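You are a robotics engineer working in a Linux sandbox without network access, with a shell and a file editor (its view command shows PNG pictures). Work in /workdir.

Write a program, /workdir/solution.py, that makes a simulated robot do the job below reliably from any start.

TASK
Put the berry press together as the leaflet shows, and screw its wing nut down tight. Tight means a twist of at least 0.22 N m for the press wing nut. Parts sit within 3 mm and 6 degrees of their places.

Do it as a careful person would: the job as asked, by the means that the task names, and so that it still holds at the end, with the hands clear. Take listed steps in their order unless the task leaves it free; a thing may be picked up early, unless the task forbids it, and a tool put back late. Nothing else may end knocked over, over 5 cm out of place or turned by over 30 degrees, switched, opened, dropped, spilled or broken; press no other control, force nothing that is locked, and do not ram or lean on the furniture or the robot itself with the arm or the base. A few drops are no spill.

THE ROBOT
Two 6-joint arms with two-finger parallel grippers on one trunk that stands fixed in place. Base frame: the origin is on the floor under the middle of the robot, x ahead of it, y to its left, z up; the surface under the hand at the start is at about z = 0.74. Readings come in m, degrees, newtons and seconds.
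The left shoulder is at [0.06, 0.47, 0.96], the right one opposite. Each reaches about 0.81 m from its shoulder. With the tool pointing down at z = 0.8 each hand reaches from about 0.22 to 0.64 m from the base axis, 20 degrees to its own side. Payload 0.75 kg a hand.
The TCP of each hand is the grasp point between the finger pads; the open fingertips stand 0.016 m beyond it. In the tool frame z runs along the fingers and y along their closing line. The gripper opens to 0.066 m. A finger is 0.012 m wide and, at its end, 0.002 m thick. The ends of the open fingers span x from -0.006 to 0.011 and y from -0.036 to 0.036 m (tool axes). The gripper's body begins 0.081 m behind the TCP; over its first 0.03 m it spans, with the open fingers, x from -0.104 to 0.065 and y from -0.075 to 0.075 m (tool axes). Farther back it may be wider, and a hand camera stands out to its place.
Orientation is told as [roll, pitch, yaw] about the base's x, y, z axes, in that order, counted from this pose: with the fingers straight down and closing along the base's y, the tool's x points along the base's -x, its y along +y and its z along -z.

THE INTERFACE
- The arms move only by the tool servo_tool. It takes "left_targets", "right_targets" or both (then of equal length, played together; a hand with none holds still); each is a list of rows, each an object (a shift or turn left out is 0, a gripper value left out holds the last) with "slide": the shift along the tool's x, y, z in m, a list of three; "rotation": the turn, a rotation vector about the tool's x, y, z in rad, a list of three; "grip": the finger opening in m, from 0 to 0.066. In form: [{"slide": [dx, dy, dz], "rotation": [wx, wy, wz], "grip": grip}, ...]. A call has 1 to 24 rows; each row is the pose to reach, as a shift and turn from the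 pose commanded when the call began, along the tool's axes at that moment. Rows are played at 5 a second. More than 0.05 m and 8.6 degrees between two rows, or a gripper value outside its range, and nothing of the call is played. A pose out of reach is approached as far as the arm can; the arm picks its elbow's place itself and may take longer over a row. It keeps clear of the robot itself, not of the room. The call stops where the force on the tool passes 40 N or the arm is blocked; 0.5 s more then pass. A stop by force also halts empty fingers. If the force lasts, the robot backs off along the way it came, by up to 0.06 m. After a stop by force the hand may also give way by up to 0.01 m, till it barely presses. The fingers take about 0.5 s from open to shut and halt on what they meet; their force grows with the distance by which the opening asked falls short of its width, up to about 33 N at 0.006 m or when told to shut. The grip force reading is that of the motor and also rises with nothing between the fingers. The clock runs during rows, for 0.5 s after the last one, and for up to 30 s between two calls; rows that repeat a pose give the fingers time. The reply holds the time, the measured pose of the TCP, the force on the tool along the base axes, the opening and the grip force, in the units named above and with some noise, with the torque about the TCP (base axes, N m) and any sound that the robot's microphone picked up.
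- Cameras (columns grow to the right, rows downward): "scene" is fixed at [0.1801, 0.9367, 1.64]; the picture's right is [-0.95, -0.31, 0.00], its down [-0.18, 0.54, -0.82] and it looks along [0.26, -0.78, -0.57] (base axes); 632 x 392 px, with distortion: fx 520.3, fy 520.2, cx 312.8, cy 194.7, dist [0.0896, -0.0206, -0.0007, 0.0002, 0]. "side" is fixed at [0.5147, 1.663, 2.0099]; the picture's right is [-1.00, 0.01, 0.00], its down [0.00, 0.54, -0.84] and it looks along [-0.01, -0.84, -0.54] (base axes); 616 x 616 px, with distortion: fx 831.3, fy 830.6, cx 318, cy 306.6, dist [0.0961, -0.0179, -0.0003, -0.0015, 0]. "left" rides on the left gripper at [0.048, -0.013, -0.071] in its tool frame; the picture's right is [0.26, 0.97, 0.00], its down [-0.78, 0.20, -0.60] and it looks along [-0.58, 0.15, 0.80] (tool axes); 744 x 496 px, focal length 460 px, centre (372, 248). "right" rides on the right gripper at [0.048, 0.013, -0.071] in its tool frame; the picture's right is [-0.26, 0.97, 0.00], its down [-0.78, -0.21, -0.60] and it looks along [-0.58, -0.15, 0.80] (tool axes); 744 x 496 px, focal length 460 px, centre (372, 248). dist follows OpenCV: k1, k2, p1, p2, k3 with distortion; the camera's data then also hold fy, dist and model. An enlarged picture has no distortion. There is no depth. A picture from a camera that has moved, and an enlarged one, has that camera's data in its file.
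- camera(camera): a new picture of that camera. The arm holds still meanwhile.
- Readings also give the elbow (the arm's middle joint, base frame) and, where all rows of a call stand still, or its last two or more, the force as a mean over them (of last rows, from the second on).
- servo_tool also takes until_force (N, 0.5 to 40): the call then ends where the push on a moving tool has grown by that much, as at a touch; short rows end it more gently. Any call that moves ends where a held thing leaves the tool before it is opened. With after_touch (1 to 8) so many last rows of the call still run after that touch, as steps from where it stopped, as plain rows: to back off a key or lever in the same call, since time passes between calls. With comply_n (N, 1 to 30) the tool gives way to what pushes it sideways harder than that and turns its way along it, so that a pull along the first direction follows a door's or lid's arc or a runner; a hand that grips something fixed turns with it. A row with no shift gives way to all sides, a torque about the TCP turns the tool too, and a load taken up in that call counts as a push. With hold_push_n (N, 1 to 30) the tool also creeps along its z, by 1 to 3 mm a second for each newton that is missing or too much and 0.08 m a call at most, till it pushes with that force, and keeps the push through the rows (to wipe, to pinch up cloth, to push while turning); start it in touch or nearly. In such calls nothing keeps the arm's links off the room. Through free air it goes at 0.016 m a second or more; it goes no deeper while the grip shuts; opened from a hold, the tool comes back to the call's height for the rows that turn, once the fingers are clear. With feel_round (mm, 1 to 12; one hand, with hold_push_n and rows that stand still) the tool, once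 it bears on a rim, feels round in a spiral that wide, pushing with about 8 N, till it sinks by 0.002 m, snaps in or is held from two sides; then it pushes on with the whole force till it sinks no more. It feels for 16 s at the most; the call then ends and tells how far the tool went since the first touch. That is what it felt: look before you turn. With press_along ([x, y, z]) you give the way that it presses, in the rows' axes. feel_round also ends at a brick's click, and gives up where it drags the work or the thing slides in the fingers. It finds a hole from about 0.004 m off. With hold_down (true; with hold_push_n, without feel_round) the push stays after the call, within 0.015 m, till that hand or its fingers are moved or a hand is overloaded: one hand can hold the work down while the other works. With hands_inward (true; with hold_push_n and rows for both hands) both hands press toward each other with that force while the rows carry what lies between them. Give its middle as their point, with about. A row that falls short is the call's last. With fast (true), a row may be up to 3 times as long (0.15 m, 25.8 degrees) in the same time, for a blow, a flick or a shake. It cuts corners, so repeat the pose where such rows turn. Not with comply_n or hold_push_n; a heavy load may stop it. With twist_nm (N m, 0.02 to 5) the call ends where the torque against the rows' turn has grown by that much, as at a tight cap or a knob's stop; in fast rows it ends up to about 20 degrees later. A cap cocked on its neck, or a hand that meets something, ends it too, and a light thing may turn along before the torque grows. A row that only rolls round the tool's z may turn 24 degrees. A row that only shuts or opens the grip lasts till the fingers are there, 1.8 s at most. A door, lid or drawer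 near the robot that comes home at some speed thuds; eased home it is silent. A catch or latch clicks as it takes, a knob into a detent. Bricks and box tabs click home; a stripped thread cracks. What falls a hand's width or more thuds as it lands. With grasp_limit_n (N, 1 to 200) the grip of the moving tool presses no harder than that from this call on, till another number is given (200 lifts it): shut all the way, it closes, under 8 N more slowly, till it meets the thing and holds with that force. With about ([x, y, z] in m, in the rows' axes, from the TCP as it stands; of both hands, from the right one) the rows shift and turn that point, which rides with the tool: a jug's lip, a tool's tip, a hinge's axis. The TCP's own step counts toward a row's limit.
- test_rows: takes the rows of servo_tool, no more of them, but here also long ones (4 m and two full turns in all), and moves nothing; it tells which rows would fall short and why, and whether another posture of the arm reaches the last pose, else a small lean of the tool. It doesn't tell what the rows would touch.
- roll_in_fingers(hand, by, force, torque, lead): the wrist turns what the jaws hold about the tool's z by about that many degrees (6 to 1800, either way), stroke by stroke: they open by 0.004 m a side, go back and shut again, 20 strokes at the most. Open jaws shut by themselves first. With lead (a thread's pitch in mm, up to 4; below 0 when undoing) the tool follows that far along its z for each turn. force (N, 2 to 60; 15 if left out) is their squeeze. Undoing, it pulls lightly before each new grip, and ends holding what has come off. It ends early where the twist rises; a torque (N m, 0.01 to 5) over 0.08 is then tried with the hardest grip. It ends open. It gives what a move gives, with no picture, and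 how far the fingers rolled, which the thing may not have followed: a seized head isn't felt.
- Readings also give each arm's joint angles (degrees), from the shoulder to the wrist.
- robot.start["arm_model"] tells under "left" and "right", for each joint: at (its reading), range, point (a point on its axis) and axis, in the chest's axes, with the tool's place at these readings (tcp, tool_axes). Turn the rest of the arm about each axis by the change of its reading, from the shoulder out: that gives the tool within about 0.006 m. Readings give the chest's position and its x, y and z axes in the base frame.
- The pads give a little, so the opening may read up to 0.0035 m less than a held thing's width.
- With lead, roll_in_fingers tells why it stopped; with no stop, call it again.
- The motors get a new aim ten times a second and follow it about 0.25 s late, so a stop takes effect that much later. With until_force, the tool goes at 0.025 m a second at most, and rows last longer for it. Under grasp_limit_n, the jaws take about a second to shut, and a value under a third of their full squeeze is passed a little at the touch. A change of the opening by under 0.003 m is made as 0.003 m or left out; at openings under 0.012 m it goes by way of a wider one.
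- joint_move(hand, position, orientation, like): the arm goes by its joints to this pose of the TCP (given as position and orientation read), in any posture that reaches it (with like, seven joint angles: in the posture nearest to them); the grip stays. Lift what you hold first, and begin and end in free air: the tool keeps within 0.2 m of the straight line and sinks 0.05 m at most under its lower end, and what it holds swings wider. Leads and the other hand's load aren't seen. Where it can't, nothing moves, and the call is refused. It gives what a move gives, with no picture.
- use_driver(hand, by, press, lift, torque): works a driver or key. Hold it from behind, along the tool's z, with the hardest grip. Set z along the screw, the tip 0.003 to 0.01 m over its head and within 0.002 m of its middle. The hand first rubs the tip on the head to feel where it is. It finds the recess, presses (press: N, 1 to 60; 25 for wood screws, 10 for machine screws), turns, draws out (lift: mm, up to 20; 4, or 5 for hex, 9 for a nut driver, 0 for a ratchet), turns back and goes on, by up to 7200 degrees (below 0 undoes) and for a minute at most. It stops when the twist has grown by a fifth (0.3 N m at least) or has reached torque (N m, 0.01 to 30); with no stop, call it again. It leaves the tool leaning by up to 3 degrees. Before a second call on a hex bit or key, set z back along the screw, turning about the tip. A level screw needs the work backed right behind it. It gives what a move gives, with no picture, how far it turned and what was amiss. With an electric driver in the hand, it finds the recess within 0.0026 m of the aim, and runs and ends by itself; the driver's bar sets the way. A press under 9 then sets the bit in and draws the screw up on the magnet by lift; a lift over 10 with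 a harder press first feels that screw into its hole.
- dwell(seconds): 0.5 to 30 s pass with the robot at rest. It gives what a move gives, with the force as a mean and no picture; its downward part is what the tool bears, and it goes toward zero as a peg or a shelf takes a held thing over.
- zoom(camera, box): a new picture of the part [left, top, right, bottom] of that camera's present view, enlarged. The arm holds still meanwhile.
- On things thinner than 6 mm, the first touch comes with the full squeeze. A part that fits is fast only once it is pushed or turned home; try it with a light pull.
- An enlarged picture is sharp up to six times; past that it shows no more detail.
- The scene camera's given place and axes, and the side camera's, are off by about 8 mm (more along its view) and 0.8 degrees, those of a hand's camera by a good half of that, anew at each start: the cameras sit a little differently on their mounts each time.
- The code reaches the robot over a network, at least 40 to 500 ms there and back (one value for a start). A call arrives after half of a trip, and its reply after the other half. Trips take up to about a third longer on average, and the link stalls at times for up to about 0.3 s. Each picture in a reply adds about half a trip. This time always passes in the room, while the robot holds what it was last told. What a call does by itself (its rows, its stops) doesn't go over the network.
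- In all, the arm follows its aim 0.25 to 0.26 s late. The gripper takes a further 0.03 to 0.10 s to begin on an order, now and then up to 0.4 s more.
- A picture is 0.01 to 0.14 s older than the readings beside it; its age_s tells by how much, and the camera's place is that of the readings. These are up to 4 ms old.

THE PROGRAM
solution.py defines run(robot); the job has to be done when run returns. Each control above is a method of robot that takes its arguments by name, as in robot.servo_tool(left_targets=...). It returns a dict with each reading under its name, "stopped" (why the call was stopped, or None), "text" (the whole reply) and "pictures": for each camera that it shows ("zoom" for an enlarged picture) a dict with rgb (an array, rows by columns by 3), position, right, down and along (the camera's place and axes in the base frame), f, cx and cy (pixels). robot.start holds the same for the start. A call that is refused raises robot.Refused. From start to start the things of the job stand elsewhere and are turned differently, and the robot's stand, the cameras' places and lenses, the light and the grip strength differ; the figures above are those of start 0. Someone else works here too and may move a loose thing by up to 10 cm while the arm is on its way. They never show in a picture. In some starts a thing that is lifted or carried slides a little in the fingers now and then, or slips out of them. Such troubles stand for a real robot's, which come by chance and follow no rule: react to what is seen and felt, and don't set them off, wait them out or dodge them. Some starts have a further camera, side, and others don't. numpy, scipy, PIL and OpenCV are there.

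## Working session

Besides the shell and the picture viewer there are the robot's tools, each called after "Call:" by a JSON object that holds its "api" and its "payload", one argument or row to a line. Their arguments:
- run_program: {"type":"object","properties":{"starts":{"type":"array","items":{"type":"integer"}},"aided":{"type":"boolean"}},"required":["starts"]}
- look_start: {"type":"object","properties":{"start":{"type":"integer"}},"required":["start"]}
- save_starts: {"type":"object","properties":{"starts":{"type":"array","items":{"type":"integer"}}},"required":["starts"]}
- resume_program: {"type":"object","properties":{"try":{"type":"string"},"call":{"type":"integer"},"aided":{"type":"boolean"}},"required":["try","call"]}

Start 0 reads:
time_s: 0.0
left_position: [0.3132, 0.7322, 1.0885]
left_orientation: [-1.1, 1.1, 0.2]
left_force: [0.2, 0.5, 0.1]
left_ft_torque: [-0.02, -0.01, 0.0]
left_gripper_width: 0.066
left_finger_force: 0.1
left_joint angles: [-45.9, 2.3, 0.0, 81.9, -0.1, 97.5, -45.8]
left_elbow: [0.1099, 0.5207, 1.2569]
right_position: [0.2788, -0.0745, 1.0967]
right_orientation: [-1.0, 0.6, 0.3]
right_force: [0.9, 0.8, 0.9]
right_ft_torque: [0.03, 0.03, 0.0]
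right_gripper_width: 0.066
right_finger_force: 0.1
right_joint angles: [61.0, 21.9, 0.0, 52.6, 0.1, 106.7, 60.7]
right_elbow: [0.1408, -0.3241, 1.216]
chest position: [0.0002, 0.0001, 0.9599]
chest axes: [[1.0, 0.0, 0.0], [0.0, 1.0, 0.0], [0.0, 0.0, 1.0]]
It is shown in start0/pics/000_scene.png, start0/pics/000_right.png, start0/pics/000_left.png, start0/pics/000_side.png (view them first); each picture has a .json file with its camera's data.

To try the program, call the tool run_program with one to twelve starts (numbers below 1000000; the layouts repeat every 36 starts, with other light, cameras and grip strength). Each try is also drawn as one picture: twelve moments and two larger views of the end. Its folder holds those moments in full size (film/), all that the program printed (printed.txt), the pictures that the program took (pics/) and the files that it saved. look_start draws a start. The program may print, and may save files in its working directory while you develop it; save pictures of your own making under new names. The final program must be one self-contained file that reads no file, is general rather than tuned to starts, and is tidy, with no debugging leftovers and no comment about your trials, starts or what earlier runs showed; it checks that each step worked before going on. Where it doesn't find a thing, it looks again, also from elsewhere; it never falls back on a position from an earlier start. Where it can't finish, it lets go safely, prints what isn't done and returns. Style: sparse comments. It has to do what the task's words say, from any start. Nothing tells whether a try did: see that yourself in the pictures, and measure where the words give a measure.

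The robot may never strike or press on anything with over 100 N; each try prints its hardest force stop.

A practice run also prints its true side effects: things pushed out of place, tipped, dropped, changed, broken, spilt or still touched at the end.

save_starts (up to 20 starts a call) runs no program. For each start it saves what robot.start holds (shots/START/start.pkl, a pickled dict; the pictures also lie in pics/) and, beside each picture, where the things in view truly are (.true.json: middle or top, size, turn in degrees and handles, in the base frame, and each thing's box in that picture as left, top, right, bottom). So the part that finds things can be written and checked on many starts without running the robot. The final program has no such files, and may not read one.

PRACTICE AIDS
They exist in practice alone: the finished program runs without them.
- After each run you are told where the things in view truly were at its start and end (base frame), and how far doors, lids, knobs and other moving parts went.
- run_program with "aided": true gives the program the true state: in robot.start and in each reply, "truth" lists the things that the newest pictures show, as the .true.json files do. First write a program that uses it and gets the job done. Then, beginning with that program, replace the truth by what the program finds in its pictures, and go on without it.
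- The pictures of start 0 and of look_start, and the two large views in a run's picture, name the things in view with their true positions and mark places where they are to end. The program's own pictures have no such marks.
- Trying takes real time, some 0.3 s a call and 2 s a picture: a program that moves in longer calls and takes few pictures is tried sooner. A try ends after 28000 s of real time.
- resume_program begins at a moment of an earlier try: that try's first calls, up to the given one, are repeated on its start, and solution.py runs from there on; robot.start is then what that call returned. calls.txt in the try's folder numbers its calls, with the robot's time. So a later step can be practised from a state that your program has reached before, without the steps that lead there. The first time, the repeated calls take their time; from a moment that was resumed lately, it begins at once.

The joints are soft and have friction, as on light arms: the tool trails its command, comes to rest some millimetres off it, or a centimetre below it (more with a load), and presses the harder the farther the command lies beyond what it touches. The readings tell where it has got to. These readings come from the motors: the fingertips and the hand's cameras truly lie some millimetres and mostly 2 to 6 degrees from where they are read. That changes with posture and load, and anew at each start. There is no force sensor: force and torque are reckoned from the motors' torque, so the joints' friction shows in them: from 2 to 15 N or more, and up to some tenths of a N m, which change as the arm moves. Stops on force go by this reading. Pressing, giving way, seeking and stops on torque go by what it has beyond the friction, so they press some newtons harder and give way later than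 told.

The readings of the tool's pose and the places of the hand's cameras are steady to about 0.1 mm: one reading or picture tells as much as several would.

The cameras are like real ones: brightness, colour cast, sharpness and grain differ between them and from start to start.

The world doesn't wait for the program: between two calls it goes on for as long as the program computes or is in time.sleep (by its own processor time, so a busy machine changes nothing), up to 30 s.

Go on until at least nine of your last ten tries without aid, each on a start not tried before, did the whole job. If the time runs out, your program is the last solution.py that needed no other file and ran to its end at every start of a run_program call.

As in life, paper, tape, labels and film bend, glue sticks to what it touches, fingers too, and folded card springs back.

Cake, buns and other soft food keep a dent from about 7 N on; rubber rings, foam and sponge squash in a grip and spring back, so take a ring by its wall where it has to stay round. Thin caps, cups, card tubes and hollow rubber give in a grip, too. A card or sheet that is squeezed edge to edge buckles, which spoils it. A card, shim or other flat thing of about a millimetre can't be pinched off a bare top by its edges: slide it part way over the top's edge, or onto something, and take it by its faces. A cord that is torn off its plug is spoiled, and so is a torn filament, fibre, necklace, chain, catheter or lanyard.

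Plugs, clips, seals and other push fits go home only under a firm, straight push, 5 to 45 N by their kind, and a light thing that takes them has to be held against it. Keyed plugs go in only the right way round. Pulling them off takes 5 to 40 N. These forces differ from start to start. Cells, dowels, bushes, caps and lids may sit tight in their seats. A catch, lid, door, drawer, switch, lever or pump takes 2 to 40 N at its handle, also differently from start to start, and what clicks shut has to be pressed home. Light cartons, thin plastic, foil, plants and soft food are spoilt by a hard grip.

```bash
cd /workdir; ls -laR . | head -50; for f in start0/pics/*.json; do echo $f; cat $f; echo; done; nproc; free -g; python3 -c "import cv2, scipy, numpy; print(cv2.__version__, scipy.__version__, numpy.__version__)"; python3 --version
```

```text
.:
total 16
drwxr-xr-x  4 agent agent 4096 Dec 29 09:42 .
drwxr-xr-x 22 root  root  4096 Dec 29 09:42 ..
drwxr-xr-x  2 agent agent 4096 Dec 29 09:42 pics
drwxr-xr-x  3 agent agent 4096 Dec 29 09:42 start0

./pics:
total 8
drwxr-xr-x 2 agent agent 4096 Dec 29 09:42 .
drwxr-xr-x 4 agent agent 4096 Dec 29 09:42 ..

./start0:
total 12
drwxr-xr-x 3 agent agent 4096 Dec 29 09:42 .
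drwxr-xr-x 4 agent agent 4096 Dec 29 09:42 ..
drwxr-xr-x 2 agent agent 4096 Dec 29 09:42 pics

./start0/pics:
total 1904
drwxr-xr-x 2 agent agent   4096 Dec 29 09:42 .
drwxr-xr-x 3 agent agent   4096 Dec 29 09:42 ..
-rw-r--r-- 1 agent agent    198 Jan  1  1970 000_left.json
-rw-r--r-- 1 agent agent 437606 Jan  1  1970 000_left.png
-rw-r--r-- 1 agent agent    200 Jan  1  1970 000_right.json
-rw-r--r-- 1 agent agent 528852 Jan  1  1970 000_right.png
-rw-r--r-- 1 agent agent    275 Jan  1  1970 000_scene.json
-rw-r--r-- 1 agent agent 419412 Jan  1  1970 000_scene.png
-rw-r--r-- 1 agent agent    271 Jan  1  1970 000_side.json
-rw-r--r-- 1 agent agent 531212 Jan  1  1970 000_side.png
start0/pics/000_left.json
{"position": [0.2665, 0.7208, 1.1594], "right": [-0.2592, 0.9658, -0.0133], "down": [0.7865, 0.219, 0.5775], "along": [0.5606, 0.1392, -0.8163], "f": 460.0, "cx": 372.0, "cy": 248.0, "age_s": 0.057}
start0/pics/000_right.json
{"position": [0.2316, -0.0606, 1.1675], "right": [0.2512, 0.9677, -0.0194], "down": [0.7827, -0.1913, 0.5923], "along": [0.5693, -0.1639, -0.8056], "f": 460.0, "cx": 372.0, "cy": 248.0, "age_s": 0.03}
start0/pics/000_scene.json
{"position": [0.1801, 0.9367, 1.64], "right": [-0.9499, -0.3127, 0.0], "down": [-0.1783, 0.5416, -0.8215], "along": [0.2569, -0.7803, -0.5702], "f": 520.3, "cx": 312.8, "cy": 194.7, "fy": 520.2, "dist": [0.0896, -0.0206, -0.0007, 0.0002, 0], "model": "radial", "age_s": 0.11}
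start0/pics/000_side.json
{"position": [0.5147, 1.663, 2.0099], "right": [-1.0, 0.0084, 0.0], "down": [0.0045, 0.5394, -0.842], "along": [-0.007, -0.842, -0.5395], "f": 831.3, "cx": 318.0, "cy": 306.6, "fy": 830.6, "dist": [0.0961, -0.0179, -0.0003, -0.0015, 0], "model": "radial", "age_s": 0.101}
2
               total        used        free      shared  buff/cache   available
Mem:               3           0           3           0           0           3
Swap:              0           0           0
4.12.0 1.16.1 2.3.5
Python 3.13.15
```

View /workdir/start0/pics/000_scene.png

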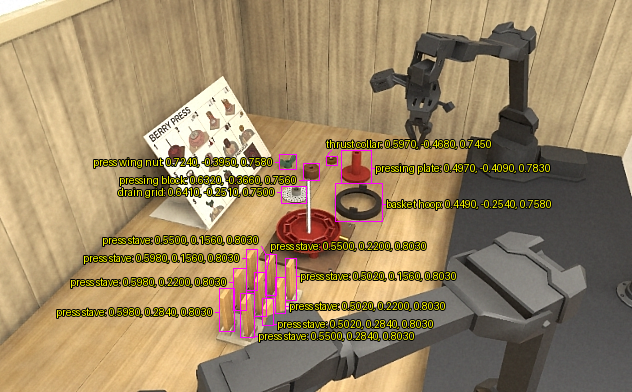

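View /workdir/start0/pics/000_right.png

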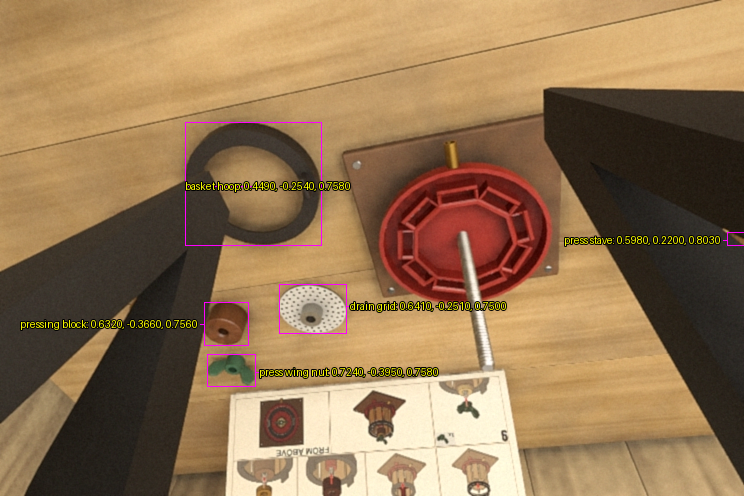

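View /workdir/start0/pics/000_left.png

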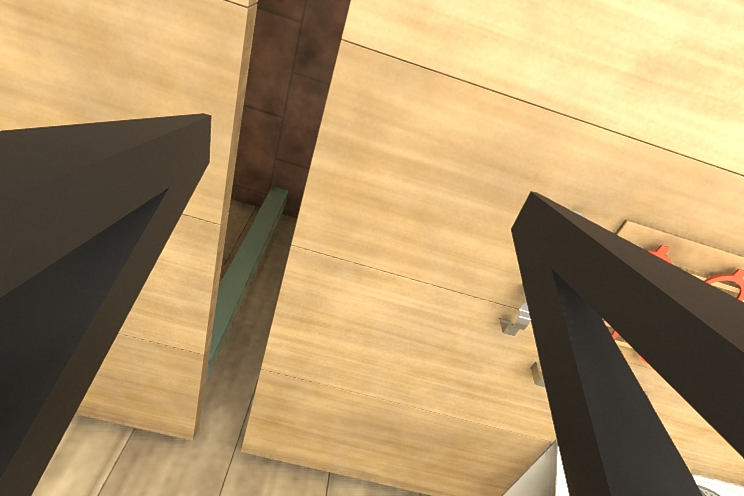

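View /workdir/start0/pics/000_side.png

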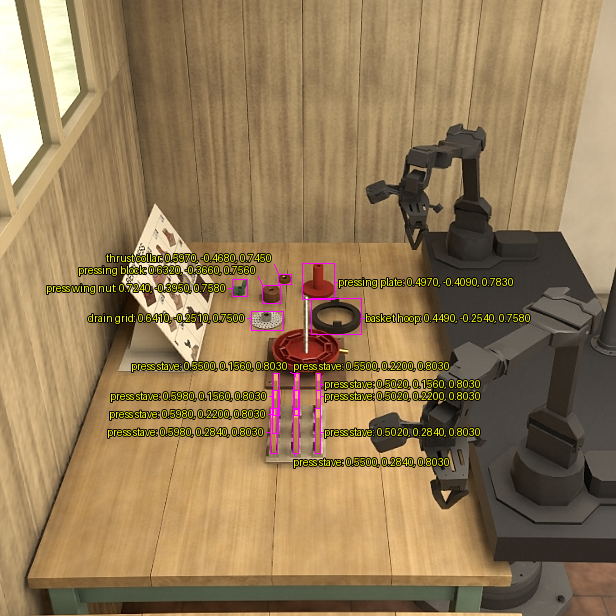

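Call:
{"api": "save_starts", "payload": {
  "starts": [0,1,2,3,4,5,6,7,8,9,10,11,12,13,14,15,16,17,18,19]
}}

```text
shots/0: start.pkl, pics/000_scene.true.json, pics/000_right.true.json, pics/000_left.true.json, pics/000_side.true.json
shots/1: start.pkl, pics/000_scene.true.json, pics/000_right.true.json, pics/000_left.true.json, pics/000_side.true.json
shots/2: start.pkl, pics/000_scene.true.json, pics/000_right.true.json, pics/000_left.true.json, pics/000_side.true.json
shots/3: start.pkl, pics/000_scene.true.json, pics/000_right.true.json, pics/000_left.true.json, pics/000_side.true.json
shots/4: start.pkl, pics/000_scene.true.json, pics/000_right.true.json, pics/000_left.true.json, pics/000_side.true.json
shots/5: start.pkl, pics/000_scene.true.json, pics/000_right.true.json, pics/000_left.true.json, pics/000_side.true.json
shots/6: start.pkl, pics/000_scene.true.json, pics/000_right.true.json, pics/000_left.true.json, pics/000_side.true.json
shots/7: start.pkl, pics/000_scene.true.json, pics/000_right.true.json, pics/000_left.true.json, pics/000_side.true.json
shots/8: start.pkl, pics/000_scene.true.json, pics/000_right.true.json, pics/000_left.true.json, pics/000_side.true.json
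shots/9: start.pkl, pics/000_scene.true.json, pics/000_right.true.json, pics/000_left.true.json, pics/000_side.true.json
shots/10: start.pkl, pics/000_scene.true.json, pics/000_right.true.json, pics/000_left.true.json, pics/000_side.true.json
shots/11: start.pkl, pics/000_scene.true.json, pics/000_right.true.json, pics/000_left.true.json, pics/000_side.true.json
shots/12: start.pkl, pics/000_scene.true.json, pics/000_right.true.json, pics/000_left.true.json, pics/000_side.true.json
shots/13: start.pkl, pics/000_scene.true.json, pics/000_right.true.json, pics/000_left.true.json, pics/000_side.true.json
shots/14: start.pkl, pics/000_scene.true.json, pics/000_right.true.json, pics/000_left.true.json, pics/000_side.true.json
shots/15: start.pkl, pics/000_scene.true.json, pics/000_right.true.json, pics/000_left.true.json, pics/000_side.true.json
shots/16: start.pkl, pics/000_scene.true.json, pics/000_right.true.json, pics/000_left.true.json, pics/000_side.true.json
shots/17: start.pkl, pics/000_scene.true.json, pics/000_right.true.json, pics/000_left.true.json, pics/000_side.true.json
shots/18: start.pkl, pics/000_scene.true.json, pics/000_right.true.json, pics/000_left.true.json, pics/000_side.true.json
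shots/19: start.pkl, pics/000_scene.true.json, pics/000_right.true.json, pics/000_left.true.json, pics/000_side.true.json
```

Call:
{"api": "save_starts", "payload": {
  "starts": [20,21,22,23,24,25,26,27,28,29,30,31,32,33,34,35]
}}

```text
shots/20: start.pkl, pics/000_scene.true.json, pics/000_right.true.json, pics/000_left.true.json, pics/000_side.true.json
shots/21: start.pkl, pics/000_scene.true.json, pics/000_right.true.json, pics/000_left.true.json, pics/000_side.true.json
shots/22: start.pkl, pics/000_scene.true.json, pics/000_right.true.json, pics/000_left.true.json, pics/000_side.true.json
shots/23: start.pkl, pics/000_scene.true.json, pics/000_right.true.json, pics/000_left.true.json, pics/000_side.true.json
shots/24: start.pkl, pics/000_scene.true.json, pics/000_right.true.json, pics/000_left.true.json, pics/000_side.true.json
shots/25: start.pkl, pics/000_scene.true.json, pics/000_right.true.json, pics/000_left.true.json, pics/000_side.true.json
shots/26: start.pkl, pics/000_scene.true.json, pics/000_right.true.json, pics/000_left.true.json, pics/000_side.true.json
shots/27: start.pkl, pics/000_scene.true.json, pics/000_right.true.json, pics/000_left.true.json, pics/000_side.true.json
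shots/28: start.pkl, pics/000_scene.true.json, pics/000_right.true.json, pics/000_left.true.json, pics/000_side.true.json
shots/29: start.pkl, pics/000_scene.true.json, pics/000_right.true.json, pics/000_left.true.json, pics/000_side.true.json
shots/30: start.pkl, pics/000_scene.true.json, pics/000_right.true.json, pics/000_left.true.json, pics/000_side.true.json
shots/31: start.pkl, pics/000_scene.true.json, pics/000_right.true.json, pics/000_left.true.json, pics/000_side.true.json
shots/32: start.pkl, pics/000_scene.true.json, pics/000_right.true.json, pics/000_left.true.json, pics/000_side.true.json
shots/33: start.pkl, pics/000_scene.true.json, pics/000_right.true.json, pics/000_left.true.json, pics/000_side.true.json
shots/34: start.pkl, pics/000_scene.true.json, pics/000_right.true.json, pics/000_left.true.json, pics/000_side.true.json
shots/35: start.pkl, pics/000_scene.true.json, pics/000_right.true.json, pics/000_left.true.json, pics/000_side.true.json
```

```bash
cd /workdir; ls shots/0 shots/0/pics; cat shots/0/pics/000_scene.true.json; echo; python3 -c "
import pickle
s=pickle.load(open('shots/0/start.pkl','rb'))
for k,v in s.items():
    if k=='pictures':
        for c,p in v.items(): print(c,{a:(b if a!='rgb' else b.shape) for a,b in p.items()})
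    else: print(k,':',v)
"
```

```text
shots/0:
pics
start.pkl

shots/0/pics:
000_left.json
000_left.png
000_left.true.json
000_right.json
000_right.png
000_right.true.json
000_scene.json
000_scene.png
000_scene.true.json
000_side.json
000_side.png
000_side.true.json
{"time_s": 0.0, "things": [{"name": "press stave", "centre": [0.502, 0.284, 0.803], "size": [0.03, 0.01, 0.11], "yaw": -90.0, "tilt": 0, "foot_top_z": [0.748, 0.858], "box": [262, 298, 273, 325]}, {"name": "press stave", "centre": [0.502, 0.22, 0.803], "size": [0.03, 0.01, 0.11], "yaw": -90.0, "tilt": 0, "foot_top_z": [0.748, 0.858], "box": [275, 277, 285, 313]}, {"name": "press stave", "centre": [0.502, 0.156, 0.803], "size": [0.03, 0.01, 0.11], "yaw": -90.0, "tilt": 0, "foot_top_z": [0.748, 0.858], "box": [285, 258, 296, 300]}, {"name": "press stave", "centre": [0.55, 0.284, 0.803], "size": [0.03, 0.01, 0.11], "yaw": -90.0, "tilt": 0, "foot_top_z": [0.748, 0.858], "box": [240, 293, 254, 337]}, {"name": "press stave", "centre": [0.55, 0.22, 0.803], "size": [0.03, 0.01, 0.11], "yaw": -90.0, "tilt": 0, "foot_top_z": [0.748, 0.858], "box": [254, 272, 266, 316]}, {"name": "press stave", "centre": [0.55, 0.156, 0.803], "size": [0.03, 0.01, 0.11], "yaw": -90.0, "tilt": 0, "foot_top_z": [0.748, 0.858], "box": [265, 254, 276, 295]}, {"name": "press stave", "centre": [0.598, 0.284, 0.803], "size": [0.03, 0.01, 0.11], "yaw": -90.0, "tilt": 0, "foot_top_z": [0.748, 0.858], "box": [219, 288, 234, 331]}, {"name": "press stave", "centre": [0.598, 0.22, 0.803], "size": [0.03, 0.01, 0.11], "yaw": -90.0, "tilt": 0, "foot_top_z": [0.748, 0.858], "box": [233, 268, 246, 310]}, {"name": "press stave", "centre": [0.598, 0.156, 0.803], "size": [0.03, 0.01, 0.11], "yaw": -90.0, "tilt": 0, "foot_top_z": [0.748, 0.858], "box": [246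, 249, 257, 290]}, {"name": "drain grid", "centre": [0.641, -0.251, 0.75], "size": [0.088, 0.088, 0.02], "yaw": -78.0, "tilt": 0, "foot_top_z": [0.74, 0.76], "box": [281, 186, 306, 203]}, {"name": "basket hoop", "centre": [0.449, -0.254, 0.758], "size": [0.137, 0.137, 0.037], "yaw": -88.0, "tilt": 0, "foot_top_z": [0.74, 0.777], "box": [335, 183, 382, 221]}, {"name": "pressing plate", "centre": [0.497, -0.409, 0.783], "size": [0.094, 0.094, 0.085], "yaw": -74.0, "tilt": 0, "foot_top_z": [0.74, 0.825], "box": [341, 150, 371, 183]}, {"name": "pressing block", "centre": [0.632, -0.366, 0.756], "size": [0.05, 0.05, 0.032], "yaw": -81.0, "tilt": 0, "foot_top_z": [0.74, 0.772], "box": [303, 163, 319, 180]}, {"name": "thrust collar", "centre": [0.597, -0.468, 0.745], "size": [0.038, 0.038, 0.011], "yaw": -83.0, "tilt": 0, "foot_top_z": [0.74, 0.751], "box": [326, 156, 337, 165]}, {"name": "press wing nut", "centre": [0.724, -0.395, 0.758], "size": [0.067, 0.027, 0.035], "yaw": -124.0, "tilt": 0, "foot_top_z": [0.74, 0.775], "box": [279, 154, 296, 169]}]}
stopped : None
text : time_s: 0.0
left_position: [0.3132, 0.7322, 1.0885]
left_orientation: [-1.1, 1.1, 0.2]
left_force: [0.2, 0.5, 0.1]
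left_ft_torque: [-0.02, -0.01, 0.0]
left_gripper_width: 0.066
left_finger_force: 0.1
left_joint angles: [-45.9, 2.3, 0.0, 81.9, -0.1, 97.5, -45.8]
left_elbow: [0.1099, 0.5207, 1.2569]
right_position: [0.2788, -0.0745, 1.0967]
right_orientation: [-1.0, 0.6, 0.3]
right_force: [0.9, 0.8, 0.9]
right_ft_torque: [0.03, 0.03, 0.0]
right_gripper_width: 0.066
right_finger_force: 0.1
right_joint angles: [61.0, 21.9, 0.0, 52.6, 0.1, 106.7, 60.7]
right_elbow: [0.1408, -0.3241, 1.216]
chest position: [0.0002, 0.0001, 0.9599]
chest axes: [[1.0, 0.0, 0.0], [0.0, 1.0, 0.0], [0.0, 0.0, 1.0]]
time_s : 0.0
left_position : [0.3132, 0.7322, 1.0885]
left_orientation : [-1.1, 1.1, 0.2]
left_force : [0.2, 0.5, 0.1]
left_ft_torque : [-0.02, -0.01, 0.0]
left_gripper_width : 0.066
left_finger_force : 0.1
left_joint angles : [-45.9, 2.3, 0.0, 81.9, -0.1, 97.5, -45.8]
left_elbow : [0.1099, 0.5207, 1.2569]
right_position : [0.2788, -0.0745, 1.0967]
right_orientation : [-1.0, 0.6, 0.3]
right_force : [0.9, 0.8, 0.9]
right_ft_torque : [0.03, 0.03, 0.0]
right_gripper_width : 0.066
right_finger_force : 0.1
right_joint angles : [61.0, 21.9, 0.0, 52.6, 0.1, 106.7, 60.7]
right_elbow : [0.1408, -0.3241, 1.216]
chest position : [0.0002, 0.0001, 0.9599]
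chest axes : [[1.0, 0.0, 0.0], [0.0, 1.0, 0.0], [0.0, 0.0, 1.0]]
scene {'position': array([0.1801, 0.9367, 1.64  ]), 'right': array([-0.9499, -0.3127,  0.    ]), 'down': array([-0.1783,  0.5416, -0.8215]), 'along': array([ 0.2569, -0.7803, -0.5702]), 'f': 520.3, 'cx': 312.8, 'cy': 194.7, 'fy': 520.2, 'dist': array([ 0.0896, -0.0206, -0.0007,  0.0002,  0.    ]), 'model': 'radial', 'age_s': 0.11, 'rgb': (392, 632, 3)}
right {'position': array([ 0.2316, -0.0606,  1.1675]), 'right': array([ 0.2512,  0.9677, -0.0194]), 'down': array([ 0.7827, -0.1913,  0.5923]), 'along': array([ 0.5693, -0.1639, -0.8056]), 'f': 460.0, 'cx': 372.0, 'cy': 248.0, 'age_s': 0.03, 'rgb': (496, 744, 3)}
left {'position': array([0.2665, 0.7208, 1.1594]), 'right': array([-0.2592,  0.9658, -0.0133]), 'down': array([0.7865, 0.219 , 0.5775]), 'along': array([ 0.5606,  0.1392, -0.8163]), 'f': 460.0, 'cx': 372.0, 'cy': 248.0, 'age_s': 0.057, 'rgb': (496, 744, 3)}
side {'position': array([0.5147, 1.663 , 2.0099]), 'right': array([-1.    ,  0.0084,  0.    ]), 'down': array([ 0.0045,  0.5394, -0.842 ]), 'along': array([-0.007 , -0.842 , -0.5395]), 'f': 831.3, 'cx': 318.0, 'cy': 306.6, 'fy': 830.6, 'dist': array([ 0.0961, -0.0179, -0.0003, -0.0015,  0.    ]), 'model': 'radial', 'age_s': 0.101, 'rgb': (616, 616, 3)}
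arm_model : {'left': {'at': [-45.92, 2.26, 0.0, 81.86, -0.1, 97.48, -45.78], 'range': [[-175.0, 175.0], [-104.0, 70.0], [0.0, 0.0], [2.0, 178.0], [-175.0, 175.0], [-105.0, 126.0], [-175.0, 175.0]], 'point': [[0.06, 0.47, -0.048], [0.06, 0.47, 0.0], [0.06, 0.47, 0.0], [0.1096, 0.5213, 0.2974], [0.2481, 0.6642, 0.3179], [0.3173, 0.7356, 0.3281], [0.3151, 0.7336, 0.2234]], 'axis': [[0.0, 0.0, -1.0], [-0.7183, 0.6957, 0.0], [0.0, 0.0, 0.0], [-0.7183, 0.6957, 0.0], [-0.6921, -0.7145, -0.1024], [-0.7184, 0.6956, 0.0017], [0.0207, 0.0189, 0.9996]], 'slides': [False, False, False, False, False, False, False], 'tcp': [0.3132, 0.7318, 0.1285], 'tool_axes': [[-0.9998, -0.0032, 0.02], [-0.0035, 0.9998, -0.0189], [-0.0199, -0.0189, -0.9996]]}, 'right': {'at': [61.02, 21.87, 0.0, 52.62, 0.11, 106.7, 60.73], 'range': [[-175.0, 175.0], [-104.0, 70.0], [0.0, 0.0], [2.0, 178.0], [-175.0, 175.0], [-105.0, 126.0], [-175.0, 175.0]], 'point': [[0.06, -0.47, -0.0481], [0.06, -0.47, 0.0], [0.06, -0.47, 0.0], [0.1409, -0.3239, 0.2562], [0.2343, -0.1553, 0.3097], [0.281, -0.071, 0.3365], [0.2798, -0.0729, 0.2318]], 'axis': [[0.0, 0.0, 1.0], [-0.8748, 0.4845, 0.0], [0.0, 0.0, 0.0], [-0.8748, 0.4845, 0.0], [0.4669, 0.8429, 0.2675], [-0.875, 0.4841, 0.0018], [-0.0116, -0.0172, -0.9998]], 'slides': [False, False, False, False, False, False, False], 'tcp': [0.2787, -0.0745, 0.1368], 'tool_axes': [[-0.9999, -0.0047, 0.0109], [-0.0049, 0.9998, -0.0172], [-0.0108, -0.0172, -0.9998]]}}
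```

```bash
cd /workdir; mkdir -p tmp; cat > mont.py <<'E'
import sys,cv2,numpy as np
def mont(files,out,cols,scale=1.0,labels=None):
    ims=[cv2.imread(f) if isinstance(f,str) else f for f in files]
    ims=[cv2.resize(i,None,fx=scale,fy=scale,interpolation=cv2.INTER_AREA if scale<1 else cv2.INTER_CUBIC) for i in ims]
    h=max(i.shape[0] for i in ims);w=max(i.shape[1] for i in ims)
    rows=(len(ims)+cols-1)//cols
    M=np.zeros((rows*h,cols*w,3),np.uint8)
    for k,i in enumerate(ims):
        r,c=divmod(k,cols);M[r*h:r*h+i.shape[0],c*w:c*w+i.shape[1]]=i
        lab=labels[k] if labels else (files[k][-28:] if isinstance(files[k],str) else str(k))
        cv2.putText(M,lab,(c*w+3,r*h+14),0,0.45,(0,255,255),1)
    cv2.imwrite(out,M)
if __name__=='__main__':
    mont(sys.argv[4:],sys.argv[1],int(sys.argv[2]),float(sys.argv[3]))
E
python3 mont.py tmp/m1.png 3 1.0 $(for i in 0 1 2 3 4 5 6 7 8 9 10 11; do echo shots/$i/pics/000_scene.png; done)
```

```text
(no output)
```

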